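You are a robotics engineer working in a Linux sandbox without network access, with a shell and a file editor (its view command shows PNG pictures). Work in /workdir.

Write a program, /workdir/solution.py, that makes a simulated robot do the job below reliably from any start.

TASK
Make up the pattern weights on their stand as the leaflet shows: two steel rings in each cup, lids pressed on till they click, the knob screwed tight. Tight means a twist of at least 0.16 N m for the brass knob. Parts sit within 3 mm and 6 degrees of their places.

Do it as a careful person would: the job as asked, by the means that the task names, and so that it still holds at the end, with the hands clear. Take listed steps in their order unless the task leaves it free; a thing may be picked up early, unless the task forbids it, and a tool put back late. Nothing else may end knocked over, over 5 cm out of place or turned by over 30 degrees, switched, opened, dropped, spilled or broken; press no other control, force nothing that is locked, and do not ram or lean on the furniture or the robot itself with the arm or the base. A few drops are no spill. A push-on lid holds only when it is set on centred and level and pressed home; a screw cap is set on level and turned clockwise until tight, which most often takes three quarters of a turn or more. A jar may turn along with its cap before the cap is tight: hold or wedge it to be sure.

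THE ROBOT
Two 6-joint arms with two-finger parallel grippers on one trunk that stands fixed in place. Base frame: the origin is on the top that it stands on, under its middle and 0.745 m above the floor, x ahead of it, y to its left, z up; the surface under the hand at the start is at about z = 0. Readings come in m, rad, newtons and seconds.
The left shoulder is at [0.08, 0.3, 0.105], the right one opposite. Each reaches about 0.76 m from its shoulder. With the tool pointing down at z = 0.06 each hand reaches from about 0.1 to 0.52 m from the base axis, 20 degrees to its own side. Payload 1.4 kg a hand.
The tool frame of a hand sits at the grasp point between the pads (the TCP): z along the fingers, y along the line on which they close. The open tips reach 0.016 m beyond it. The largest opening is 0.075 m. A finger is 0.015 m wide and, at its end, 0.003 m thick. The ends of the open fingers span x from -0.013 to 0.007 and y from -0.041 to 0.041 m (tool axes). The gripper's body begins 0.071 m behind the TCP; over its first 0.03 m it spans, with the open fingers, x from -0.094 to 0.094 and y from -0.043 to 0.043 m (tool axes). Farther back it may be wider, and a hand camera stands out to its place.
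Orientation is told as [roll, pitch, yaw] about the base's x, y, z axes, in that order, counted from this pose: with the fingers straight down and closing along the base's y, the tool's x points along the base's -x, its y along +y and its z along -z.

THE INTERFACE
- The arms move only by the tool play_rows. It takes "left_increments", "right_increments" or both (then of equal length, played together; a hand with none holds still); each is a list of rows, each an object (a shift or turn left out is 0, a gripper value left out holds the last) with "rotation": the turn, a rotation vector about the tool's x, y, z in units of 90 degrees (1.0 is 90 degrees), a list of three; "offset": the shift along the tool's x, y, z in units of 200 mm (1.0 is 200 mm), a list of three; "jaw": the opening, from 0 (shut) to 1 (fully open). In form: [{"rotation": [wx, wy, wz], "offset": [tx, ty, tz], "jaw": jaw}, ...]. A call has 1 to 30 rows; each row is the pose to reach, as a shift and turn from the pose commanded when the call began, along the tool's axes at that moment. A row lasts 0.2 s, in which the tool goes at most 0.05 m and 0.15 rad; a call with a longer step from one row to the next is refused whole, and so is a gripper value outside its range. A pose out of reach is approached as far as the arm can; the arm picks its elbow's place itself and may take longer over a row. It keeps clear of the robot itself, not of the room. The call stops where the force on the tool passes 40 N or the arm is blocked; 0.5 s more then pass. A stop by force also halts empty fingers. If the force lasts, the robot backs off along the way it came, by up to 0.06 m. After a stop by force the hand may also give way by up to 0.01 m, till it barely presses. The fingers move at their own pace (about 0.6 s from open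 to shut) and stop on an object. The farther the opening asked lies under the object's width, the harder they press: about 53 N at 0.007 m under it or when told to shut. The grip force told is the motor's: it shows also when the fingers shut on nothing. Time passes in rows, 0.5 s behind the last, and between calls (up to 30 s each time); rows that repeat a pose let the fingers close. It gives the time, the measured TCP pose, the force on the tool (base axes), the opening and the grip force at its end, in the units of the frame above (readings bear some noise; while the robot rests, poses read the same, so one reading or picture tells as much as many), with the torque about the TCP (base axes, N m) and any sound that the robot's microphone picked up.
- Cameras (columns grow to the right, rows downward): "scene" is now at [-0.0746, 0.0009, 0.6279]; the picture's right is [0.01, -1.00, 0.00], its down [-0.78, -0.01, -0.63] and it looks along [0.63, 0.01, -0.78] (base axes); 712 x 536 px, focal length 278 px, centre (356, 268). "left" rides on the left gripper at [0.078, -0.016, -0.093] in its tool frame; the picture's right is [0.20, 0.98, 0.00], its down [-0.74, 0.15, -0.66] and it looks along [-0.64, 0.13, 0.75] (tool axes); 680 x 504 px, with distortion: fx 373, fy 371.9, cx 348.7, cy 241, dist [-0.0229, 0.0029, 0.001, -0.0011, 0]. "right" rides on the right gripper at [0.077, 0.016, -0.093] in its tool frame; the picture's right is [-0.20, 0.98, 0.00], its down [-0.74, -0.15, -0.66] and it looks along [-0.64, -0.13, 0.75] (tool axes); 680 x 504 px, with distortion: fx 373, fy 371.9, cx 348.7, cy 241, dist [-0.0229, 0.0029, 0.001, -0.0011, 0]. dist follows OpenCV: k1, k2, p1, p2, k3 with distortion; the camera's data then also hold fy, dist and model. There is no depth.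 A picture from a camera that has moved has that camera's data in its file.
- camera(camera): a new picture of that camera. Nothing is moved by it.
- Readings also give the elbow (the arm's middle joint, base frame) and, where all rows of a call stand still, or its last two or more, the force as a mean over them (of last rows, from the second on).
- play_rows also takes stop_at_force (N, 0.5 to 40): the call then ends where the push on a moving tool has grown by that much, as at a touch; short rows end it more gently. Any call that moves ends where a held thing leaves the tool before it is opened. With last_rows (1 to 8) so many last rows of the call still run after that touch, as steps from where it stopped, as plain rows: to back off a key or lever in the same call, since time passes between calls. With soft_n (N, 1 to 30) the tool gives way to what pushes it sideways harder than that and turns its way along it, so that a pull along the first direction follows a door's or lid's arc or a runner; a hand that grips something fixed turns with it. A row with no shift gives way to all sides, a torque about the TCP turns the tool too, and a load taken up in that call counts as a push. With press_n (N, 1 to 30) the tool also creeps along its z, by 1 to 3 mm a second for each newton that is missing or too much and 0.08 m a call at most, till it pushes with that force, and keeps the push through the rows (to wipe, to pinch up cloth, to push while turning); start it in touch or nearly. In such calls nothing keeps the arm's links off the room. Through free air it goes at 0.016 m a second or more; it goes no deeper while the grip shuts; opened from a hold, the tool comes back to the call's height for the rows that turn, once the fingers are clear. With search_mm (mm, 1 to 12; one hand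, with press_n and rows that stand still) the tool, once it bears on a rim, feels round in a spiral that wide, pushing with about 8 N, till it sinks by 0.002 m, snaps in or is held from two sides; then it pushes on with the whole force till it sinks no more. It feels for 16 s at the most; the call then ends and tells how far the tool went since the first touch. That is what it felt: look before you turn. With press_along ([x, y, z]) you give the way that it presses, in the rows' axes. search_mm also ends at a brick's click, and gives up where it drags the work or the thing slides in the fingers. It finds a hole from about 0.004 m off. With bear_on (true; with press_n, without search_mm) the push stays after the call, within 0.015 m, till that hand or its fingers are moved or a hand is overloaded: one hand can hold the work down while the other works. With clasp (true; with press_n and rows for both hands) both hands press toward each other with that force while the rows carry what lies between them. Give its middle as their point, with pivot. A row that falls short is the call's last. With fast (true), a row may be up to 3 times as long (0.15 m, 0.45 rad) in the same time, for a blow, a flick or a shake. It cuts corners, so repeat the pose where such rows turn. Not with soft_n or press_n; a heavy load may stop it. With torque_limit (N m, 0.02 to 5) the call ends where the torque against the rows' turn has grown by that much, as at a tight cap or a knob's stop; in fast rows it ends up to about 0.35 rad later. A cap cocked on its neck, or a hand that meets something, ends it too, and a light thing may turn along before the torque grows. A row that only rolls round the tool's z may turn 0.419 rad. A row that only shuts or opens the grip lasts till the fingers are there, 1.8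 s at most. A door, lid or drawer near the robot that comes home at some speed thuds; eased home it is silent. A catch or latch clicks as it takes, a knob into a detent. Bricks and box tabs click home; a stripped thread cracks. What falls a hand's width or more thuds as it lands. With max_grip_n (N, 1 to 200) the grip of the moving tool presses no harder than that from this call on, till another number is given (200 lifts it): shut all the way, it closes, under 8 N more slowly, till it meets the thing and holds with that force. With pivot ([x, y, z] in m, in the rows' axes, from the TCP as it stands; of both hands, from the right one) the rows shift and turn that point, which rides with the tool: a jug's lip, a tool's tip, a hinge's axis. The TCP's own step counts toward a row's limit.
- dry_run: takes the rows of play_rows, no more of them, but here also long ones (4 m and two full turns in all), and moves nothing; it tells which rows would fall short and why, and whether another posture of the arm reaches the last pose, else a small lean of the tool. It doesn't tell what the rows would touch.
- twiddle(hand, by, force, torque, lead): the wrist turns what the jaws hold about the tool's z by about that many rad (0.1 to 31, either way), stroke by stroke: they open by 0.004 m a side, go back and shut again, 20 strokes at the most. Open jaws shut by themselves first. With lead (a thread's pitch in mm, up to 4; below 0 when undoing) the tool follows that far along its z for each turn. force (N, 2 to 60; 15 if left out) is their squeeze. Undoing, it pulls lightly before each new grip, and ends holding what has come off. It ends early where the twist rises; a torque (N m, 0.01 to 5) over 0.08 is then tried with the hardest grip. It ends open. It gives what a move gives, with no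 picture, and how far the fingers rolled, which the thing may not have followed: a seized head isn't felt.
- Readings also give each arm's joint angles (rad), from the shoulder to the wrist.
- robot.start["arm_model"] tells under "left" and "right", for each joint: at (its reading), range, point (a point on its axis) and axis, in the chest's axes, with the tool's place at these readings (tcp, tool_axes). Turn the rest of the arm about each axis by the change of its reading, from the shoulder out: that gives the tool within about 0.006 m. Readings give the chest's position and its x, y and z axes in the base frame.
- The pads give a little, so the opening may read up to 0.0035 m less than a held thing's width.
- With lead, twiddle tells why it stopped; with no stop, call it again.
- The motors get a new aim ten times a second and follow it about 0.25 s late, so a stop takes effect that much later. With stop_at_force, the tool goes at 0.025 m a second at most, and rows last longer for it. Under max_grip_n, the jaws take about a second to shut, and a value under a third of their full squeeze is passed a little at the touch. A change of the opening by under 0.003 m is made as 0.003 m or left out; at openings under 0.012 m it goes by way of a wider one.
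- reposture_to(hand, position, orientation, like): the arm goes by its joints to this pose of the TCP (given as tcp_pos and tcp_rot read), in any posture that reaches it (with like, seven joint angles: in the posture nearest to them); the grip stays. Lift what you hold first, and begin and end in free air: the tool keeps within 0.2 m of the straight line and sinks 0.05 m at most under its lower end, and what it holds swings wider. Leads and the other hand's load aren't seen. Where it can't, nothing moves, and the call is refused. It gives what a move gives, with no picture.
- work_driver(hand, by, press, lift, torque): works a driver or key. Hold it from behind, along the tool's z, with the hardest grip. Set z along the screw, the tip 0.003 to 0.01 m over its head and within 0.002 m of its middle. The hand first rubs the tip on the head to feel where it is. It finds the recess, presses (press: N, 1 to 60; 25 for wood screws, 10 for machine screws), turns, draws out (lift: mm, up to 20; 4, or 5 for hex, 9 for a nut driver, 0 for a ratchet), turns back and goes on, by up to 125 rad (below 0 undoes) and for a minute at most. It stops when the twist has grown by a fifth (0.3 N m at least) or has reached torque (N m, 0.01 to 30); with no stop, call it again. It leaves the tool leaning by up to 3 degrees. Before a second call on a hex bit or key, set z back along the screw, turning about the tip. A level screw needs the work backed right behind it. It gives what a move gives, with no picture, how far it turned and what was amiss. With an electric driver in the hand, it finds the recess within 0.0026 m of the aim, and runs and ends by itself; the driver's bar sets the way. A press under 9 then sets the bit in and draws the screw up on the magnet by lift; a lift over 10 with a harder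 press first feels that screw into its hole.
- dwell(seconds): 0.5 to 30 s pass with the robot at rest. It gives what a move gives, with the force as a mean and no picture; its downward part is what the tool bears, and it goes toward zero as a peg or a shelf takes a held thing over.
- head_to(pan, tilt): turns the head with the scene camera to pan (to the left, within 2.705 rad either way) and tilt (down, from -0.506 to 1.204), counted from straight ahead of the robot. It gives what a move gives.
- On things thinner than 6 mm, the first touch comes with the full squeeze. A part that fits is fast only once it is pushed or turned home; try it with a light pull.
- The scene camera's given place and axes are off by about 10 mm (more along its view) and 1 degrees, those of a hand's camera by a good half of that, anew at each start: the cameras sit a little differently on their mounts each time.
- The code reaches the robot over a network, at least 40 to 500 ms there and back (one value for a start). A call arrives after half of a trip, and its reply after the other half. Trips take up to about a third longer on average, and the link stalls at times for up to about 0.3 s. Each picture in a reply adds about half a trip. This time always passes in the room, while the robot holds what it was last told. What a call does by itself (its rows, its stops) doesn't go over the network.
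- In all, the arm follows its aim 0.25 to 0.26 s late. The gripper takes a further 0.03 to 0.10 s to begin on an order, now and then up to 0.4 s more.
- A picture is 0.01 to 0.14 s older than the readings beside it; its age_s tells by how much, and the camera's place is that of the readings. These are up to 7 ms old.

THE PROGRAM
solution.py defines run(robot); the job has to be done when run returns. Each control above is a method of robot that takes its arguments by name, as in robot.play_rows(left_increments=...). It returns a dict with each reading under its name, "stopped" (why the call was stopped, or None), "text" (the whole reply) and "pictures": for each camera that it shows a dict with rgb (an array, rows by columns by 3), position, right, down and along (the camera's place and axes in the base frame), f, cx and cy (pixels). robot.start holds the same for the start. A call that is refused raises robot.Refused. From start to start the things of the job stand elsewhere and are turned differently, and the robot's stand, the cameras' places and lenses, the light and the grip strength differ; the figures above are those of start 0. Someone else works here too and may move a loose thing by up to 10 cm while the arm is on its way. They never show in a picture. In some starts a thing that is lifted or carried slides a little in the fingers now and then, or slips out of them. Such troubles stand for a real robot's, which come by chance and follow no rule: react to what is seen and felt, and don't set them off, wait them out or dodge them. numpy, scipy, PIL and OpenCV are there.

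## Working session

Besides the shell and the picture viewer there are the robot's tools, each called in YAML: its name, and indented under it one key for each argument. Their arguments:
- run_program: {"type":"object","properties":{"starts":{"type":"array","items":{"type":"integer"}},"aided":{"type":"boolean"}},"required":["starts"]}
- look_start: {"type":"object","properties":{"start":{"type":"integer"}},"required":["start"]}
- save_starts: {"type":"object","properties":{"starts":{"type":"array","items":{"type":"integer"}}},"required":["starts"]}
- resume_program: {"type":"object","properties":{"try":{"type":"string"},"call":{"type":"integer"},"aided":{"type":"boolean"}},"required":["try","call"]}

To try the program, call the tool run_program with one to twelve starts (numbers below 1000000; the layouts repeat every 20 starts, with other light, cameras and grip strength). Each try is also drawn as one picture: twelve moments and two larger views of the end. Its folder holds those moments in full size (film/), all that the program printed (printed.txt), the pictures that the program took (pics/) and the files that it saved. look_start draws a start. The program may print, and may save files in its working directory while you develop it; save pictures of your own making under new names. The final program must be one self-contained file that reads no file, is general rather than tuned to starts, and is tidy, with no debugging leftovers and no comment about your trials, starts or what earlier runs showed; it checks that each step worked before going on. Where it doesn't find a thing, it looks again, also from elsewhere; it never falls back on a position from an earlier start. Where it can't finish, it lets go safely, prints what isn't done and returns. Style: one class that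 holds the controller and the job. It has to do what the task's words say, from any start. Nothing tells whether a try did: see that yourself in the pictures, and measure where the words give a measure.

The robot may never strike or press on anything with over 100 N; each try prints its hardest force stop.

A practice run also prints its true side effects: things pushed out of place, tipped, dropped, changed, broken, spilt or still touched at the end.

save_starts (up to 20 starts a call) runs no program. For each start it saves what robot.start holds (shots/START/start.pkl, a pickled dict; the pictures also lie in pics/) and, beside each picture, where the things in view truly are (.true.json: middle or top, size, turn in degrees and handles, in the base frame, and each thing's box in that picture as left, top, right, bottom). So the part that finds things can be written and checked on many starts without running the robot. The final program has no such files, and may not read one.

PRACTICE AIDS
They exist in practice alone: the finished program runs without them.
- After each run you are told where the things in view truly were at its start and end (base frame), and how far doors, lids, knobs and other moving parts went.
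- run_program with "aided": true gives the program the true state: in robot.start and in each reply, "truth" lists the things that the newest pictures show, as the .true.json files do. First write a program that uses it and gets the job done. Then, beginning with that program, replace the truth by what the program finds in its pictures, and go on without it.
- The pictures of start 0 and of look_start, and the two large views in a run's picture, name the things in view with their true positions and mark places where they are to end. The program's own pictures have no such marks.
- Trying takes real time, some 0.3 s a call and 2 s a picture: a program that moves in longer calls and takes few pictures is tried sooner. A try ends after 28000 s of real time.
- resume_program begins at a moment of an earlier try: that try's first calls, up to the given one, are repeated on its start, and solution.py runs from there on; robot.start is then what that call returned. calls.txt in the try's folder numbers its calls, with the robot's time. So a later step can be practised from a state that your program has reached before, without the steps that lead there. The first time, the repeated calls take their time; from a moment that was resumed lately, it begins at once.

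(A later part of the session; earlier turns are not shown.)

```bash
cd /workdir; ls; wc -l src/*; cat build.sh
```

```text
build.sh
my
pics
runs
shots
solution.py
src
src_bak_1
start0
tools
  538 src/a.py
  442 src/b.py
  665 src/c.py
   94 src/dev.py
    3 src/exp.py
    4 src/z.py
 1746 total
#!/bin/bash
# dev build: ./build.sh ; resumed: ./build.sh resume RUN CALL ; final build: ./build.sh final
cd /workdir
if [ "$1" = final ]; then cat src/a.py src/b.py src/c.py src/z.py > solution.py
else cat src/a.py src/b.py src/c.py src/dev.py src/exp.py > solution.py; fi
if [ "$1" = resume ]; then echo "RESUME=($3,'$(base64 -w0 runs/$2*/ck_$3.pkl)')" >> solution.py; fi
python3 -c "import ast;ast.parse(open('/workdir/solution.py').read())"
```

```bash
cd /workdir; cat runs/032_start17/log.txt | cut -c1-260 | tail -150
```

```text
[426]    fetch knob right [ 244.9 -366.1    5. ] 0.7 -56
[429]   hover knob q 0.75 [1.4 0.3 2. ] blend [ 1.7 -0.7  1. ]
[432]   settle 3 [-1.9  0.8 -1.3]
[433]   grip lag (fwd,left,up) [-0.6 -0.1 -0.1] tip z 10.8 [-0.9, 0.9, -0.1]
[439]   settle 2 [ 1.4 -1.4 -0.5]
[441]   view right q 0.97/38 0.72/43 d [-1.1 -1.5 12.6] stand [2.1 0.6 0.2] tilt 3.2
[441]   view left q 0.81/21 0.93/90 d [-0.8  0.1 12.7] stand [-2.  -1.8 -0.1] tilt 3.2
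[441]   aim [-0.6 -0.9 12.4] bias [2.3 0.3 0.3] in_hand [ 6.7  0.2 20.2] true [('stand', 259, 35, 83, -78.0, 0)] [('knob', 258, 34, 187, 20.0, 2)]
[444]   settle 3 [0.1 0.3 1.1]
[445]   lower True lag [0.5 0.3 3.8] tip z 164.2 [0.7, 0.8, 2.8]
[446]    set h 59.5 tip [  2.   -1.3 164.1] hh -4.2 Tz -0.02 o 0.0264 s83:-78 c37:163 c72:163 c108:163 p143:-21 k171:22
[447]    turned h 19.2 tip [  1.   -0.9 164.1] hh -4.1 Tz 0.0 o 0.0264 s83:-78 c37:163 c72:163 c108:163 p143:-21 k170:-18
[448]    pulled h 19.2 tip [  0.8  -0.9 164.6] hh -3.7 Tz -0.08 o 0.0264 s83:-78 c37:163 c72:163 c108:163 p143:-21 k170:-19
[450] checkpoint knob started 1340.8
[453]    stroke h 8.4 tip [  2.7  -1.3 160.9]  Tz 0.05 o 0.0276 s83:-78 c37:163 c72:163 c108:163 p143:-21 k170:-119
[455]    stroke h 8.3 tip [  2.1  -1.3 160.6]  Tz 0.08 o 0.0272 s83:-78 c37:163 c72:163 c108:163 p143:-21 k170:142
[457]    stroke h 8.4 tip [  2.   -1.2 160. ]  Tz 0.01 o 0.0264 s83:-78 c37:163 c72:163 c108:163 p143:-21 k170:43
[459]    stroke h 8.7 tip [  2.4  -1.3 160.7]  Tz 0.04 o 0.0272 s83:-78 c37:163 c72:163 c108:163 p143:-21 k169:-60
[461]    stroke h 8.7 tip [  2.6  -1.1 160.9]  Tz 0.05 o 0.0276 s83:-78 c37:163 c72:163 c108:163 p143:-21 k169:-161
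[463]    stroke h 8.3 tip [  2.4  -1.2 160.4]  Tz 0.06 o 0.0276 s83:-78 c37:163 c72:163 c108:163 p143:-21 k169:98
[465]    stroke h 8.3 tip [  2.8  -1.1 160.8]  Tz 0.01 o 0.0272 s83:-78 c37:163 c72:163 c108:163 p143:-21 k168:-1
[467]    stroke h 8.6 tip [  2.3  -1.4 160.8]  Tz 0.0 o 0.0264 s83:-78 c37:163 c72:163 c108:163 p143:-21 k168:-101
[469]    stroke h 8.8 tip [  2.8  -1.  161.3]  Tz 0.04 o 0.0268 s83:-78 c37:163 c72:163 c108:163 p143:-21 k168:156
[471]    stroke h 8.9 tip [  2.   -1.4 160.9]  Tz 0.05 o 0.0276 s83:-78 c37:163 c72:163 c108:163 p143:-21 k168:54
[473]    stroke h 8.5 tip [  3.   -1.3 161. ]  Tz -0.03 o 0.0276 s83:-78 c37:163 c72:163 c108:163 p143:-21 k167:-46
[475]    stroke h 8.6 tip [  3.2  -1.1 160. ]  Tz 0.04 o 0.0264 s83:-78 c37:163 c72:163 c108:163 p143:-21 k167:-137
[477]    stroke h 8.8 tip [  3.2  -1.  161.3]  Tz 0.04 o 0.0268 s83:-78 c37:163 c72:163 c108:163 p143:-21 k167:118
[479]    stroke h 9.0 tip [  2.3  -1.2 161. ]  Tz 0.04 o 0.0272 s83:-78 c37:163 c72:163 c108:163 p143:-21 k167:17
[481]    stroke h 8.7 tip [  2.5  -1.3 160.1]  Tz 0.02 o 0.0276 s83:-78 c37:163 c72:163 c108:163 p143:-21 k166:-84
[483]    stroke h 8.6 tip [  3.8  -0.9 160.7]  Tz 0.05 o 0.0264 s83:-78 c37:163 c72:163 c108:163 p143:-21 k166:-174
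[485]    stroke h 8.6 tip [  3.6  -1.1 161.7]  Tz 0.04 o 0.0264 s83:-78 c37:163 c72:163 c108:163 p143:-21 k166:80
[487]    stroke h 47.5 tip [  2.7   0.2 161.2]  Tz 0.06 o 0.0272 s83:-78 c37:163 c72:163 c108:163 p143:-21 k166:17
[487] checkpoint knob run down 1523.5
[497]    friction [-1.  5.  3.  6.  1.  3. -1.  2.]
[500]    tighten h 95.5 tip [  0.9   0.9 160.6]  Tz 0.1 o 0.0272 s83:-78 c37:163 c72:163 c108:163 p143:-21 k165:4
[501]    tighten h 84.0 tip [  1.4   0.6 160.9]  Tz 0.03 o 0.0272 s83:-78 c37:163 c72:163 c108:163 p143:-21 k165:-7
[502]    tighten h 72.6 tip [  1.9   0.4 160.7]  Tz 0.06 o 0.0272 s83:-78 c37:163 c72:163 c108:163 p143:-21 k165:-19
[503]    tighten h 61.1 tip [  2.2   0.5 160.7]  Tz 0.03 o 0.0272 s83:-78 c37:163 c72:163 c108:163 p143:-21 k165:-30
[504]    tighten h 49.7 tip [  2.2   0.2 161.1]  Tz 0.05 o 0.0272 s83:-78 c37:163 c72:163 c108:163 p143:-21 k165:-42
[505]    tighten h 38.5 tip [  2.5   0.1 161.1]  Tz 0.05 o 0.0272 s83:-78 c37:163 c72:163 c108:163 p143:-21 k165:-53
[506]    tighten h 26.9 tip [  2.4  -0.5 160.7]  Tz 0.07 o 0.0272 s83:-78 c37:163 c72:163 c108:163 p143:-21 k165:-65
[507]    tighten h 15.8 tip [  2.5  -0.8 160.7]  Tz 0.04 o 0.0272 s83:-78 c37:163 c72:163 c108:163 p143:-21 k165:-76
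[508]    tighten h 8.3 tip [  2.3  -1.4 160.6]  Tz 0.07 o 0.0272 s83:-78 c37:163 c72:163 c108:162 p143:-21 k165:-84
[511]    tighten h 96.3 tip [  1.    1.2 160.8]  Tz 0.07 o 0.0268 s83:-78 c37:162 c72:162 c108:162 p143:-22 k165:-95
[512]    tighten h 84.8 tip [  1.5   1.1 160.6]  Tz 0.05 o 0.0268 s83:-78 c37:162 c72:162 c108:162 p143:-22 k165:-106
[513]    tighten h 73.8 tip [  2.5   2.5 160.9]  Tz 0.05 o 0.026 s83:-78 c37:162 c72:162 c108:162 p143:-23 k165:-110
[514]    tighten h 62.4 tip [  3.2   2.1 160.6]  Tz 0.09 o 0.026 s83:-78 c37:162 c72:162 c108:162 p143:-23 k165:-121
[515]    tighten h 50.7 tip [  3.5   1.8 161. ]  Tz 0.09 o 0.026 s83:-78 c37:161 c72:161 c108:161 p143:-24 k165:-132
[516]    tighten h 39.5 tip [  4.1   1.2 160.8]  Tz 0.12 o 0.026 s83:-78 c37:161 c72:161 c108:161 p143:-25 k165:-143
[517]    tighten h 28.4 tip [  3.8   0.2 160.9]  Tz 0.14 o 0.026 s83:-78 c37:160 c72:160 c108:160 p143:-27 k165:-154
[518]    tighten h 17.7 tip [  3.9   0.1 160.4]  Tz 0.28 o 0.026 s83:-78 c37:160 c72:160 c108:159 p143:-28 k165:-164
[519]    tighten h 13.9 tip [  4.2  -0.2 160.4]  Tz 0.09 o 0.026 s83:-78 c37:159 c72:159 c108:159 p143:-29 k165:-168
[520]    tighten h 9.5 tip [  4.1  -0.6 160.3]  Tz 0.11 o 0.026 s83:-78 c37:159 c72:159 c108:159 p143:-30 k165:-172
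[523]    tighten h 96.5 tip [  1.1   1.1 161.2]  Tz 0.18 o 0.0264 s83:-78 c37:158 c72:158 c108:158 p143:-32 k165:176
[524]    tighten h 88.0 tip [  1.4   0.7 161. ]  Tz 0.08 o 0.0264 s83:-78 c37:158 c72:157 c108:157 p143:-33 k165:168
[525]    tighten h 79.5 tip [  1.8   0.6 161.1]  Tz 0.12 o 0.0268 s83:-78 c37:157 c72:156 c108:156 p143:-35 k165:159
[526]    tighten h 68.0 tip [  2.    0.8 160.9]  Tz 0.2 o 0.0268 s83:-78 c37:156 c72:155 c108:155 p143:-38 k165:147
[527]    tighten h 60.5 tip [  2.2   0.6 160.9]  Tz 0.19 o 0.0268 s83:-78 c37:155 c72:154 c108:154 p143:-40 k165:140
[528]    tighten h 52.8 tip [  2.4   0.6 161.3]  Tz 0.15 o 0.0268 s83:-78 c37:154 c72:154 c108:153 p143:-42 k165:132
[529]    tighten h 44.9 tip [  2.4   0.1 161.2]  Tz 0.16 o 0.0268 s83:-78 c37:153 c72:153 c108:152 p143:-44 k165:124
[530]    tighten h 35.6 tip [  2.6  -0.2 161. ]  Tz 0.16 o 0.0268 s83:-78 c37:152 c72:151 c108:151 p143:-47 k165:115
[531]    tighten h 25.5 tip [  2.6  -0.4 161. ]  Tz 0.11 o 0.0268 s83:-78 c37:151 c72:150 c107:150 p142:-50 k165:105
[532]    tighten h 16.2 tip [  2.8  -1.  160.7]  Tz 0.32 o 0.0268 s83:-78 c37:151 c72:150 c107:149 p142:-52 k165:96
[533]    tighten h 14.1 tip [  2.5  -1.  161. ]  Tz 0.11 o 0.0268 s83:-78 c37:151 c72:150 c107:149 p142:-52 k165:93
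[534]    tighten h 12.1 tip [  2.6  -1.1 161. ]  Tz 0.14 o 0.0268 s83:-78 c37:151 c72:150 c107:149 p142:-53 k165:92
[535]    tighten h 10.2 tip [  2.5  -1.2 160.7]  Tz 0.1 o 0.0268 s83:-78 c37:151 c72:150 c107:149 p142:-53 k165:90
[538]    tighten h 98.5 tip [  0.8   2.2 160.4]  Tz 0.12 o 0.0268 s83:-78 c37:151 c72:150 c107:149 p142:-54 k165:88
[539]    tighten h 87.6 tip [  1.9   3.5 160.6]  Tz 0.16 o 0.026 s83:-78 c37:151 c72:150 c107:148 p142:-55 k165:86
[540]   ! play_rows {} None ['heard: pop']
[540]    tighten h 76.8 tip [  2.6   3.5 160.4]  Tz 0.11 o 0.026 s83:-78 c37:151 c72:149 c107:147 p142:-57 k165:76
[541]    tighten h 67.5 tip [  3.1   3.4 160.7]  Tz 0.11 o 0.026 s83:-78 c37:151 c72:149 c107:147 p142:-58 k165:66
[542]    tighten h 55.8 tip [  3.8   3.1 160.7]  Tz 0.11 o 0.026 s83:-78 c37:151 c72:149 c107:146 p142:-59 k165:55
[543]    tighten h 44.4 tip [  4.5   2.4 161. ]  Tz 0.15 o 0.026 s83:-78 c37:150 c72:149 c107:146 p142:-60 k165:44
[544]    tighten h 34.6 tip [  4.7   1.9 160.8]  Tz 0.25 o 0.026 s83:-78 c37:150 c72:149 c107:146 p142:-61 k165:34
[545]    tighten h 29.2 tip [  5.    1.6 160.7]  Tz 0.35 o 0.026 s83:-78 c37:150 c72:149 c107:146 p142:-61 k165:29
[546]    tighten h 27.8 tip [  5.    1.4 160.8]  Tz 0.33 o 0.026 s83:-78 c37:150 c72:149 c107:146 p142:-61 k165:27
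[547]    tighten h 26.3 tip [  5.1   1.3 160.7]  Tz 0.33 o 0.026 s83:-78 c37:150 c72:149 c107:146 p142:-61 k165:26
[548]    tighten h 24.4 tip [  4.9   0.9 160.8]  Tz 0.34 o 0.026 s83:-78 c37:150 c72:149 c107:146 p142:-62 k165:24
[549]    tighten h 22.7 tip [  5.    0.8 160.7]  Tz 0.32 o 0.026 s83:-78 c37:150 c72:149 c107:146 p142:-62 k165:22
[550]    tighten h 21.1 tip [  5.    0.6 160.5]  Tz 0.39 o 0.026 s83:-78 c37:150 c72:149 c107:146 p142:-62 k165:21
[551]    tighten h 20.0 tip [  4.7   0.4 160.5]  Tz 0.59 o 0.026 s83:-78 c37:150 c72:149 c107:146 p142:-62 k165:21
[552]   ! play_rows {} None ['heard: snap']
[557] checkpoint knob 1686.6
[557] end 1686.6 681.9564456939697
```

```bash
cd /workdir; cat src/c.py
```

```text
    # ------------------------------------------------------------ finding things again

    def look_around(self, arm, point):
        """Maps the parts near a point from two sides, which also tells how high they lie."""
        seen = []
        for swivel in (0.5, -0.5):
            goal = self.vantage(arm, point, 0.3, swivel, 0.23, 0.08)
            if goal is not None and self.swing(arm, goal):
                view = self.hand_view(arm)
                seen += [(name, sighted(view, fit.place[:3, 3]), yaw_of(fit.place))
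                         for name, fit in self.parts_in(view, self.greens[arm.side], 3)]
        for name, (centre, _), yaw in seen:
            if flat_distance(centre, self.on_rod(0)) > 0.03:
                rays = [ray for other, ray, _ in seen if other == name and flat_distance(ray[0], centre) < 0.02]
                place = upright(blend(*rays, (TRAY_FLOOR / 2 * UP, np.outer(UP, UP) / 0.004 ** 2)), yaw)
                self.things = [thing for thing in self.things if flat_distance(thing.place[:3, 3], centre) > 0.025]
                self.note_part(name, place).place = place
        self.park(arm)

    def seek(self, name, last_seen):
        """Looks for a part that the map lacks: where its colour shows, and where it was last."""
        known = sum(thing.name == name for thing in self.things)
        for arm in self.arms.values():
            self.park(arm, 0.9)
        mapped = np.array([thing.place[:3, 3] for thing in self.things] + [self.on_rod(0)])
        spots = [point for hue, point, _ in colour_spots(self.scene_view(), self.greens['scene'])
                 if hue == KINDS[name].hue and flat_distance(mapped, point).min() > 0.035]
        spots = sorted(spots, key=lambda point: flat_distance(point, last_seen))
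        around = [last_seen + 0.09 * toward(angle) for angle in np.arange(4) * np.pi / 2]
        self.debug('say', 'seek', name, last_seen * 1e3, np.array(spots) * 1e3)
        for point in spots[:1] + [last_seen] + spots[1:5] + around + self.trays:
            self.look_around(self.arms['left' if point[1] > self.on_rod(0)[1] else 'right'], point * [1, 1, 0])
            if sum(thing.name == name for thing in self.things) > known:
                return

    def seek_stand(self, arm):
        """Finds the stand anew, with the camera of an empty hand."""
        self.spot_stand()
        for swivel in (0.4, -0.4):
            fit = self.view_stand(arm, 0.45, swivel, 1)[1]
            self.stand.place = upright([*fit.place[:2, 3], 0], yaw_of(fit.place))

    # ------------------------------------------------------------ taking a part

    @staticmethod
    def tip_pose(point, pitch, heading):
        """The tool pose that has the tips of the pads at the point."""
        tool = hand_pose((0, 0, 0), pitch, heading)
        tool[:3, 3] = point - apply(tool, FINGERTIP)
        return tool

    def grip_pose(self, kind, place, pitch, heading):
        return self.tip_pose(place[:3, 3] + kind.pinch * UP, pitch, heading)

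    @staticmethod
    def lowest_tip(pitch):
        """How low the fingertips get on the rod before its top meets the gripper."""
        return ROD_TOP + 0.003 - (FINGERTIP[2] + ROOT_PLATE) / np.cos(pitch)

    def on_rod(self, height):
        return self.stand.place[:3, 3] + height * UP

    def rod_headings(self, arm, hexagonal):
        """Headings of the hand at the rod, the best first; a hexagon has to lie as the stand does."""
        straight = bearing(arm, self.on_rod(0))
        if not hexagonal:
            return straight + np.array([0, 0.25, -0.25, 0.5, -0.5])
        turn = wrap(yaw_of(self.stand.place) + self.cup_turn + np.pi / 2 - straight, SIXTH)
        return straight + np.array([turn, turn - np.sign(turn) * SIXTH])

    def rod_heading(self, arm, kind, pitch):
        """The best heading with which a part, held at this pitch, goes over the rod and down it."""
        for heading in self.rod_headings(arm, kind.hexagonal):
            tips = [self.on_rod(height + kind.pinch) for height in (ROD_TOP + 2 * HOVER, self.stack_top)]
            if all(self.reachable(arm, self.tip_pose(tip, pitch, heading)) is not None for tip in tips):
                return heading
        return None

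    def rod_pitches(self, arm, kind):
        """Pitches that suit the rod, first those that bring the part nearest to its place."""
        def drop(pitch):
            return max(self.lowest_tip(pitch) - kind.pinch - self.stack_top, 0), abs(pitch - 0.69)
        return [pitch for pitch in sorted((0.62, 0.7, 0.76, 0.85), key=drop)
                if self.rod_heading(arm, kind, pitch) is not None]

    def plan_grip(self, arm, thing, pitches):
        """The best grip that keeps fingers and camera off the other things, or None."""
        kind, straight = thing.kind, bearing(arm, thing.place[:3, 3])
        if kind.hexagonal:
            turns = wrap(yaw_of(thing.place) + np.pi / 2 - straight, SIXTH) + SIXTH * np.arange(-2, 3)
        else:
            turns = np.arange(-1.6, 1.7, 0.16)
        obstacles, plans = self.obstacles(skip=thing), []
        half = [0, kind.width / 2 + GAP, 0, 0]
        fingers = np.vstack([(FINGER_BALLS + half) * [1, side, 1, 1] for side in (1, -1)])
        for (rank, pitch), heading in product(enumerate(pitches), straight + turns):
            tool = self.grip_pose(kind, thing.place, pitch, heading)
            gap = min(self.clearance(tool, fingers, obstacles[1:]), self.clearance(tool, BODY_BALLS, obstacles))
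            failures = sum(flat_distance(point, thing.place[:3, 3]) < 0.03 and abs(wrap(heading - tried)) < 0.4
                           for point, tried in self.failed_grips)
            if gap > 0.002:
                cost = 0.3 * rank + abs(heading - straight) + 150 * max(0.007 - gap, 0) + 2 * failures
                plans.append(SimpleNamespace(cost=cost, arm=arm, thing=thing, pitch=pitch, heading=heading, tool=tool))
        for plan in sorted(plans, key=lambda plan: plan.cost):
            if all(self.reachable(arm, pose(rise * UP) @ plan.tool) is not None for rise in (0, 0.06)):
                return plan
        return None

    def plan_fetch(self, things, for_rod):
        """The best grip on one of the things: one that suits the rod, or else any."""
        kind = things[0].kind
        for arm in (self.arms[kind.side], self.other(self.arms[kind.side])):
            pitches = self.rod_pitches(arm, kind) if for_rod else (0.45, 0.25, 0.0)
            plans = [plan for plan in (self.plan_grip(arm, thing, pitches) for thing in things) if plan]
            if plans:
                return min(plans, key=lambda plan: plan.cost + 5 * plan.thing.place[0, 3])
        return None

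    def take(self, arm, thing, pitch, heading):
        """Looks at a part from just above, grips it and lifts it; tells whether it is held."""
        kind = thing.kind
        arm.jaw = min(kind.width + 2 * GAP, FULL_OPENING)
        above = pose((kind.height - kind.pinch + 0.022) * UP) @ self.grip_pose(kind, thing.place, pitch, heading)
        if not self.travel(arm, pose(0.025 * UP) @ above) or not self.line(arm, above):
            return False
        view = self.hand_view(arm)
        fit = self.fit_part(view, kind, thing.place[:3, 3])
        self.debug('hover', view, thing, fit)
        if fit.quality < 0.58:
            return False
        thing.place = upright(blend((thing.place[:3, 3], MAP_CERTAINTY), sighted(view, fit.place[:3, 3])),
                              yaw_of(fit.place))
        if kind.hexagonal:
            heading += wrap(yaw_of(thing.place) + np.pi / 2 - heading, SIXTH)
        if not self.straddle(arm, thing, pitch, heading):
            return False
        self.set_jaw(arm, 0.0, max_grip_n=FIRM_GRIP)
        in_hand = np.linalg.inv(self.tool(arm)) @ upright(thing.place[:3, 3], heading + np.pi / 2)
        in_hand[1, 3] = 0.0
        arm.held = SimpleNamespace(name=thing.name, kind=kind, in_hand=in_hand, pitch=pitch, bias=np.zeros(3))
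        return self.holds(arm) and self.shift(arm, 0.06 * UP) and self.holds(arm)

    def straddle(self, arm, thing, pitch, heading):
        """Lowers the open fingers each side of a part.

        Beside a flat part they rest on the floor, which shows how deep it lies and so how far ahead.
        """
        kind = thing.kind
        for _ in range(3):
            grip = self.grip_pose(kind, thing.place, pitch, heading)
            self.settle(arm, pose((kind.height - kind.pinch + 0.01) * UP) @ grip)
            for depth in (0.004, 0.008) if kind.pinch == 0 else (0.0,):
                self.line(arm, pose(-depth * UP) @ grip, stop_at_force=10)
                self.debug('grip', arm, thing, grip)
                tip = apply(self.tool(arm), FINGERTIP)
                too_high = tip[2] - thing.place[2, 3] - kind.pinch
                if too_high + depth > 0.0015:
                    break
            if kind.pinch > 0 or too_high > 0.0055:
                return too_high < 0.004
            view = self.hand_view(arm)
            fit = self.fit_part(view, kind, thing.place[:3, 3])
            self.debug('hover', view, thing, fit)
            if fit.quality < 0.55:
                return False
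            thing.place = upright(blend(sighted(view, fit.place[:3, 3]), (tip, np.outer(UP, UP) / 0.0003 ** 2)))
            self.debug('say', 'ahead', (thing.place[:3, 3] - tip) @ upright(UP, heading)[:3, :3] * 1e3)
            if abs((thing.place[:3, 3] - tip) @ toward(heading)) < 0.0022:
                return True
            self.shift(arm, 0.01 * UP)
        return False

    def holds(self, arm):
        return abs(self.opening(arm) - arm.held.kind.width) < 0.005

    def release(self, arm):
        self.set_jaw(arm, arm.held.kind.width + 2 * GAP)
        arm.held = None

    def put_down(self, arm):
        """Sets the held part down on a free spot, from where a grip for the rod can be had."""
        held = arm.held
        self.park(arm, 0.9)
        grid, hues, seen = table_map(self.scene_view(), 0.0)
        free = share_under(disc(0.06, 61), hue_names(hues, self.greens['scene']) == 'green', seen & (grid[..., 0] > 0.15))
        spots = grid[::5, ::5][free[::5, ::5] > 0.97]
        spots = sorted(spots, key=lambda spot: abs(flat_distance(spot, arm.points[0]) - 0.33)
                       + 0.3 * flat_distance(spot, self.on_rod(0)))
        obstacles = self.obstacles()[1:]
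        for spot in spots:
            place = upright(spot, bearing(arm, spot) + np.pi / 2)
            tool = place @ np.linalg.inv(held.in_hand)
            if (self.clearance(tool, HAND_BALLS, obstacles) > 0.02 and self.reachable(arm, tool) is not None
                    and self.plan_fetch([SimpleNamespace(kind=held.kind, place=place)], True)):
                self.travel(arm, pose(0.04 * UP) @ tool)
                self.line(arm, pose(-0.004 * UP) @ tool, stop_at_force=8)
                place = self.tool(arm) @ held.in_hand
                self.note_part(held.name, place).place[2, 3] = place[2, 3]
                self.release(arm)
                self.shift(arm, 0.05 * UP)
                return
        raise RuntimeError(f'there is no free spot for the {held.name}')

    def fetch(self, name):
        """Gets a part into a hand so that it can go onto the rod, and gives that hand."""
        for _ in range(7):
            things = [thing for thing in self.things if thing.name == name]
            if not things:
                self.seek(name, self.trays[KINDS[name].side == 'right'])
                continue
            direct = self.plan_fetch(things, True)
            plan = direct or self.plan_fetch(things, False)
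            if plan is None:
                break
            arm, thing = plan.arm, plan.thing
            self.debug('say', 'fetch', name, arm.side, thing.place[:3, 3] * 1e3, plan.pitch, round(np.degrees(plan.heading)))
            if flat_distance(thing.place[:3, 3], self.other(arm).points[0]) < 0.45:
                self.park(self.other(arm), 0.9)
            else:
                self.watch(self.other(arm))
            taken = self.take(arm, thing, plan.pitch, plan.heading)
            self.things = [other for other in self.things if other is not thing]
            if taken and direct:
                return arm
            if taken:
                self.put_down(arm)
                continue
            self.debug('say', 'TAKE FAILED', self.opening(arm))
            self.failed_grips.append((thing.place[:3, 3], plan.heading))
            if arm.held:
                self.release(arm)
            self.shift(arm, 0.05 * UP)
            self.seek(name, thing.place[:3, 3])
        raise RuntimeError(f'the {name} could not be found or gripped')

    # ------------------------------------------------------------ threading

    def see_held(self, arm):
        """A view by the hand's own camera, which tells how the part sits in the fingers now."""
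        view, held = self.hand_view(arm), arm.held
        guess, tip = view.tool @ held.in_hand, apply(view.tool, FINGERTIP)
        across, forward, up = guess[:3, :3].T
        tipped = [twist(np.r_[0, 0, 0, across * angle], tip) @ guess for angle in np.linspace(-0.4, 0.4, 11)]
        shifts = shift_grid((up, 0.007, 0.0005), (across, 0.001, 0.0005))
        starts = [start for depth in np.linspace(-0.006, 0.006, 5)
                  for start in search(view, held.kind.shape, pose(depth * forward) @ tipped, shifts)[:2]]
        fit = best_fit(view, held.kind.shape, guess, starts, [0.001, 0.003, 0.005, 0.2, 0.01, 0.01], (3, 2, 2))
        if fit.quality > 0.6:
            place = fit.place.copy()
            place[:3, 3] = blend((guess[:3, 3], MAP_CERTAINTY / 2), sighted(view, place[:3, 3]))
            held.in_hand = np.linalg.inv(view.tool) @ place
        return view, fit

    def see_held_from_side(self, arm):
        """A view of the held part by the other hand's camera."""
        view, tool, model = self.hand_view(self.other(arm)), self.tool(arm), arm.held.kind.shape
        near_side = np.sign(apply(np.linalg.inv(tool), view.camera[:3, 3])[1])
        view = without(view, cover(view, self.finger_solids(arm, tool, [near_side]), 3))
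        guess = tool @ arm.held.in_hand
        shifts = shift_grid(*((axis, 0.006, 0.0005) for axis in view.camera[:3, :2].T))
        return view, best_fit(view, model, guess, search(view, model, [guess], shifts),
                              [0.003] * 3 + [0.01] * 3, (3, 2, 2))

    def watch(self, arm):
        """Puts the idle hand's camera where it sees the rod from the side."""
        goal = self.vantage(arm, self.on_rod(0.155), 0.6, 0.0, 0.28, 0.15, wary=True)
        arm.jaw = FULL_OPENING
        if goal is None:
            self.park(arm)
        elif np.abs(goal - arm.aim).max() > 0.01:
            self.swing(arm, goal)

    def measure_miss(self, arm):
        """How far the held part is from the rod's top, by two cameras that look across each other.

        It is None where neither of them sees both the part and the stand.
< truncated lines 278-381 >
...rid((UP, 0.008, 0.001), (view.camera[:3, 0], 0.003, 0.001)))
        fit = best_fit(view, model, None, starts[:3], [0.0007, 0.0007, 0.003, 0.02, 0.02, 0.1])
        self.debug('inspect', None, view, fit, height)
        return fit

    def inspect(self, arm, name):
        """How far the topmost part lies above its place and is turned from it; None if it is not seen."""
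        kind, height = KINDS[name], self.seat_height(name)
        arm.jaw = FULL_OPENING
        for swivel in (0.0, 0.5, -0.5):
            goal = self.vantage(arm, self.on_rod(height + 0.015), 0.4, swivel, 0.22, -0.08)
            if goal is None or not self.swing(arm, goal):
                continue
            view, model, level = self.hand_view(arm), kind.shape, height
            view = without(view, cover(view, [apply(self.stand.place, rod)
                                              for rod in stand_shape(height + kind.height).solids[1:]], 3))
            if name == 'ring':
                cup = self.fit_on_rod(view, CUP, self.stack_top - CUP_HEIGHT, True)
                if cup.quality < 0.6:
                    continue
                level += cup.place[2, 3] + CUP_HEIGHT - self.stack_top
                model = shape(rims=RING.creases + RING.rims)
                view = without(view, ~cover(view, [apply(cup.place, loop(23.5, CUP_HEIGHT / MM, 6))], 0))
            fit = self.fit_on_rod(view, model, level, kind.hexagonal)
            if fit.quality > (0.7 if kind.hexagonal else 0.5) and (name != 'ring' or fit.place[2, 3] > level - 0.0045):
                return SimpleNamespace(rise=fit.place[2, 3] - level,
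                                       turn=wrap(yaw_of(fit.place) - yaw_of(self.stand.place), SIXTH))
        return None

    def clasp(self, arms, height, pitches):
        """Comes in from the side and grips the stack by two flats; gives hand and heading, or None."""
        obstacles = self.obstacles()
        headings = wrap(yaw_of(self.stand.place) + np.pi / 2, SIXTH) + SIXTH * np.arange(-2, 3)
        for arm, pitch in product(arms, pitches):
            for heading in sorted(headings[np.abs(headings) < 1.75] * arm.mirror, reverse=True):
                heading *= arm.mirror
                grip = self.tip_pose(self.on_rod(height) + 0.003 * toward(heading), pitch, heading)
                entry = pose(0.02 * UP - 0.07 * toward(heading)) @ grip
                if (self.lowest_tip(pitch) > height - 0.005 or self.clearance(grip, BODY_BALLS, obstacles) < 0.001
                        or self.reachable(arm, grip) is None or self.reachable(arm, entry) is None):
                    continue
                arm.jaw = FULL_OPENING
                self.debug('say', 'clasp', arm.side, pitch, np.degrees(heading))
                if self.travel(arm, entry) and self.line(arm, grip, stop_at_force=10) and self.settle(arm, grip, 0.002):
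                    self.set_jaw(arm, 0.0, max_grip_n=30)
                    return arm, heading
                self.unclasp(arm, heading)
                return None
        return None

    def unclasp(self, arm, heading):
        self.set_jaw(arm, FULL_OPENING)
        self.shift(arm, 0.02 * UP - 0.08 * toward(heading))

    def square(self, rim):
        """Turns a cup, and the lid that lies on it, into line by gripping their flats."""
        for arm in self.arms.values():
            self.park(arm)
        hold = self.clasp(self.arms.values(), rim - 0.006, (0.7, 0.85, 1.0, 1.1))
        if hold:
            self.unclasp(*hold)
            self.park(hold[0])

    # ------------------------------------------------------------ pressing a lid on

    @staticmethod
    def pushing(arm, joints, force):
        """The joints' aims that make the fingertips, where they rest, push straight down with this force."""
        return joints - force * tip_slopes(arm, joints)[2] / STIFFNESS

    def plan_press(self, height):
        """The arm, pitch and heading that can push hardest on the stack at this height."""
        plans = []
        for arm, pitch in product(self.arms.values(), (0.6, 0.75, 0.92)):
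            for heading in self.rod_headings(arm, False):
                joints = self.reachable(arm, self.tip_pose(self.on_rod(height), pitch, heading))
                entry = self.on_rod(height + 0.03) - 0.07 * toward(heading)
                if (joints is None or self.lowest_tip(pitch) > height - 0.004
                        or self.reachable(arm, self.tip_pose(entry, pitch, heading)) is None):
                    continue
                aims = [self.pushing(arm, joints, force) for force in PUSHES]
                possible = sum(self.clears_arm(arm, aim) and aim[3] < arm.limits[3, 1] - 0.03 for aim in aims)
                plans.append((possible, -pitch, -len(plans), arm, heading))
        if not plans:
            raise RuntimeError('no hand reaches the lid to press it')
        possible, pitch, _, arm, heading = max(plans)
        return arm, -pitch, heading, PUSHES[:max(possible, 1)]

    def press(self, height, opening):
        """Pushes on the stack, with a fingertip each side of the rod, ever harder until a lid clicks."""
        arm, pitch, heading, forces = self.plan_press(height)
        self.debug('press', arm, pitch, heading, forces)
        self.watch(self.other(arm))
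        above = self.tip_pose(self.on_rod(height + 0.012), pitch, heading)
        arm.jaw = opening
        if self.travel(arm, pose(0.018 * UP - 0.07 * toward(heading)) @ above) and self.line(arm, above):
            self.settle(arm, above, 0.002)
            self.shift(arm, -0.015 * UP, pace=0.005)
            touch = self.joints(arm)
            for force in forces:
                ramp = np.linspace(0, force, int(force / 2) + 1)
                pulse = [self.pushing(arm, touch, push) for push in np.r_[ramp[1:], ramp[::-1]]]
                if self.open_lids == 0 or not self.play(arm, pulse):
                    break
        self.leave_rod(arm, heading)
        return self.open_lids == 0

    # ------------------------------------------------------------ screwing the knob on

    def heading_now(self, arm):
        return wrap(yaw_of(self.tool(arm)) + np.pi)

    def circle(self, arm, grip_at, heading, pace, **options):
        """Sets the jaws and turns the hand about the rod to this heading; tells whether it got there."""
        start, path = wrap(yaw_of(tool_pose(arm, arm.aim)) + np.pi), [arm.aim]
        for between in np.linspace(start, heading, int(abs(heading - start) / pace) + 2)[1:]:
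            path.append(solve_joints(arm, grip_at(between), path[-1], 0.0))
            if path[-1] is None:
                return False
        return self.play(arm, path + path[-1:], **options)

    def stroke_range(self, arm, grip_at, steadying=None):
        """The lowest and highest heading of a stroke, clear of a hand that steadies the stack."""
        headings = [heading for heading in bearing(arm, self.on_rod(0)) + np.arange(-0.9, 1.0, 0.05)
                    if abs(heading) < 1.9 and self.reachable(arm, grip_at(heading)) is not None
                    and (steadying is None or abs(heading - steadying) > np.pi / 2)]
        return (headings[0], headings[-1]) if len(headings) > 4 else None

    def start_knob(self, arm, heading):
        """Sets the knob onto the stud, turns it until its thread takes, and tries it with a light pull."""
        pressed = partial(self.over_rod, arm, height=-0.010)
        low, high = self.stroke_range(arm, pressed) or (heading, heading)
        self.lower(arm, heading, -0.008)
        self.park(self.other(arm))
        self.debug('knob', arm, 'set')
        if self.held_height(arm) > -0.002:
            self.circle(arm, pressed, min(heading + 0.4, high), 0.04)
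            self.debug('knob', arm, 'back')
        self.circle(arm, pressed, max(heading - 0.7, low), 0.04)
        self.debug('knob', arm, 'turned')
        self.knob_turned, before = heading - self.heading_now(arm), self.held_height(arm)
        self.stud = apply(self.tool(arm), arm.held.in_hand[:3, 3]) * [1, 1, 0] + (KNOB_PINCH + arm.held.bias[2]) * UP
        self.rest_aim(arm)
        self.shift(arm, 0.008 * UP)
        self.debug('knob', arm, 'pulled')
        if not self.holds(arm) or before > -0.001 or self.held_height(arm) > before + 0.003:
            return False
        self.shift(arm, -0.008 * UP)
        self.release(arm)
        return True

    def wind_back(self, arm, grip_at, heading):
        """Opens the fingers, takes the hand round to the start of a stroke, and tells them to shut."""
        arm.jaw = KINDS['knob'].width + 0.012
        if self.circle(arm, grip_at, heading, 0.125):
            self.catch_up(arm, 0.002)
        else:
            self.settle(arm, grip_at(self.heading_now(arm) - 0.05), 0.002)
        arm.jaw = 0.0
        return self.heading_now(arm)

    def run_knob_down(self, arm, grip_at):
        """Spins the knob down its thread with a grip so light that it slips where the knob seats."""
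        low, high = self.stroke_range(arm, grip_at)
        for _ in range(60):
            start = self.wind_back(arm, grip_at, high)
            whole = self.circle(arm, grip_at, max(low, start - (FREE_RUN - self.knob_turned)), 0.11, max_grip_n=14)
            self.debug('knob', arm, 'stroke')
            self.knob_turned += start - self.heading_now(arm)
            if self.reply['stopped'] or self.knob_turned > FREE_RUN - 0.2:
                return
            if not whole:
                low = self.heading_now(arm) + 0.1

    def twist_on(self, arm):
        return self.reply[f'{arm.side}_torque'][2]

    def tighten_knob(self, arm, grip_at, low, high):
        """Turns the knob in ever shorter steps until the twist, less the arm's own friction, is ample."""
        high = self.wind_back(arm, grip_at, high)
        arm.jaw, idle = KINDS['knob'].width + 0.012, []
        for heading in np.linspace(high, low, 9)[1:]:
            if not self.circle(arm, grip_at, heading, 0.05):
                low = self.heading_now(arm) + 0.1
                break
            idle.append(self.twist_on(arm))
        friction, twists, turned, strained = max(np.median(idle or [0]), 0.04), [0.0] * 3, 0.0, 0.0
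        self.debug('say', 'friction', np.array(idle) * 100)
        while turned < 4 * np.pi:
            heading = self.wind_back(arm, grip_at, high)
            self.set_jaw(arm, 0.0, max_grip_n=200)
            if abs(self.opening(arm) - KINDS['knob'].width) > 0.005 or heading < low + 0.1:
                return False
            while heading > low + 0.01:
                step = min(np.clip(0.8 * (TIGHT - max(twists[-2:])), 0.03, 0.2), heading - low)
                heading, turned = heading - step, turned + step
                if not self.circle(arm, grip_at, heading, 0.05):
                    break
                twists.append(self.twist_on(arm) - friction)
                self.debug('knob', arm, 'tighten')
                strained += step * (np.median(twists[-3:]) > 0.7 * TIGHT)
                if np.median(twists[-3:]) > TIGHT or strained > 0.6:
                    return True
        return False

    def screw_knob(self):
        """Screws the knob tight; the other hand keeps the weights from turning along as it seats."""
        arm = self.mount('knob', self.start_knob)
        self.checkpoint('knob started')
        grips = [partial(self.tip_pose, self.stud, pitch) for pitch in (0.7, 0.85)]
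        grip_at = next((grip for grip in grips if np.ptp(self.stroke_range(arm, grip) or 0) > 1.1), grips[-1])
        if not self.stroke_range(arm, grip_at):
            raise RuntimeError('the hand has no room to turn the knob')
        self.run_knob_down(arm, grip_at)
        self.checkpoint('knob run down')
        low, high = self.stroke_range(arm, grip_at)
        self.wind_back(arm, grip_at, high if arm.side == 'right' else low)
        hold = self.clasp([self.other(arm)], self.stack_top - KINDS['pincushion'].height - 0.022, (1.4, 1.3))
        stroke = hold and self.stroke_range(arm, grip_at, hold[1])
        if hold and not stroke:
            self.unclasp(*hold)
        tight = self.tighten_knob(arm, grip_at, *(stroke or (low, high)))
        self.set_jaw(arm, KINDS['knob'].width + 2 * GAP)
        self.leave_rod(arm, self.heading_now(arm))
        self.park(arm)
        if stroke:
            self.unclasp(*hold)
        if not tight:
            raise RuntimeError('the knob did not come tight')
        if self.open_lids and not self.press(self.stack_top, 0.036):
            raise RuntimeError('a lid sprang open under the knob')

    # ------------------------------------------------------------ the job

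    def add_part(self, name):
        """Puts the next part in its place on the stack, and presses it home if it is a lid."""
        kind = KINDS[name]
        arm = self.mount(name, self.slide_on)
        for attempt in range(4):
            error = self.inspect(arm, name)
            if error is None:
                raise RuntimeError(f'the {name} is not to be seen in its place')
            if kind.hexagonal and attempt < 3 and (error.rise > 0.004 or abs(error.turn) > 0.06 + 0.015 * attempt):
                self.square(self.stack_top + CUP_HEIGHT * name.endswith('cup'))
            elif name.endswith('lid'):
                self.open_lids = 1
                if self.press(self.seat_height(name) + kind.height, 0.03):
                    break
                self.square(self.stack_top)
            else:
                break
        else:
            raise RuntimeError(f'the {name} did not click home')
        self.cup_turn = error.turn if name.endswith('cup') else self.cup_turn * (name == 'ring')
        self.stack_top = max(self.stack_top, self.seat_height(name) + kind.height)

    def clear_away(self):
        """Lets go of whatever a hand still has, on the table, and raises both hands."""
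        for arm in self.arms.values():
            tip = apply(self.tool(arm), FINGERTIP)
            if self.stand and flat_distance(tip, self.on_rod(0)) < 0.02 and tip[2] < ROD_TOP + HOVER:
                if arm.held:
                    self.release(arm)
                self.set_jaw(arm, FULL_OPENING)
                self.leave_rod(arm, self.heading_now(arm))
            if arm.held and self.holds(arm):
                self.put_down(arm)
            self.park(arm)

    def do_job(self):
        try:
            self.calibrate()
            for name in STEPS[len(self.done):]:
                if name == 'knob':
                    self.screw_knob()
                else:
                    self.add_part(name)
                self.done.append(name)
                self.checkpoint(name)
        except (RuntimeError, self.robot.Refused) as trouble:
            print(f'Not done: {", ".join(STEPS[len(self.done):])} ({trouble}).')
        try:
            self.clear_away()
        except (RuntimeError, self.robot.Refused) as trouble:
            print(f'The hands could not be cleared ({trouble}).')
```

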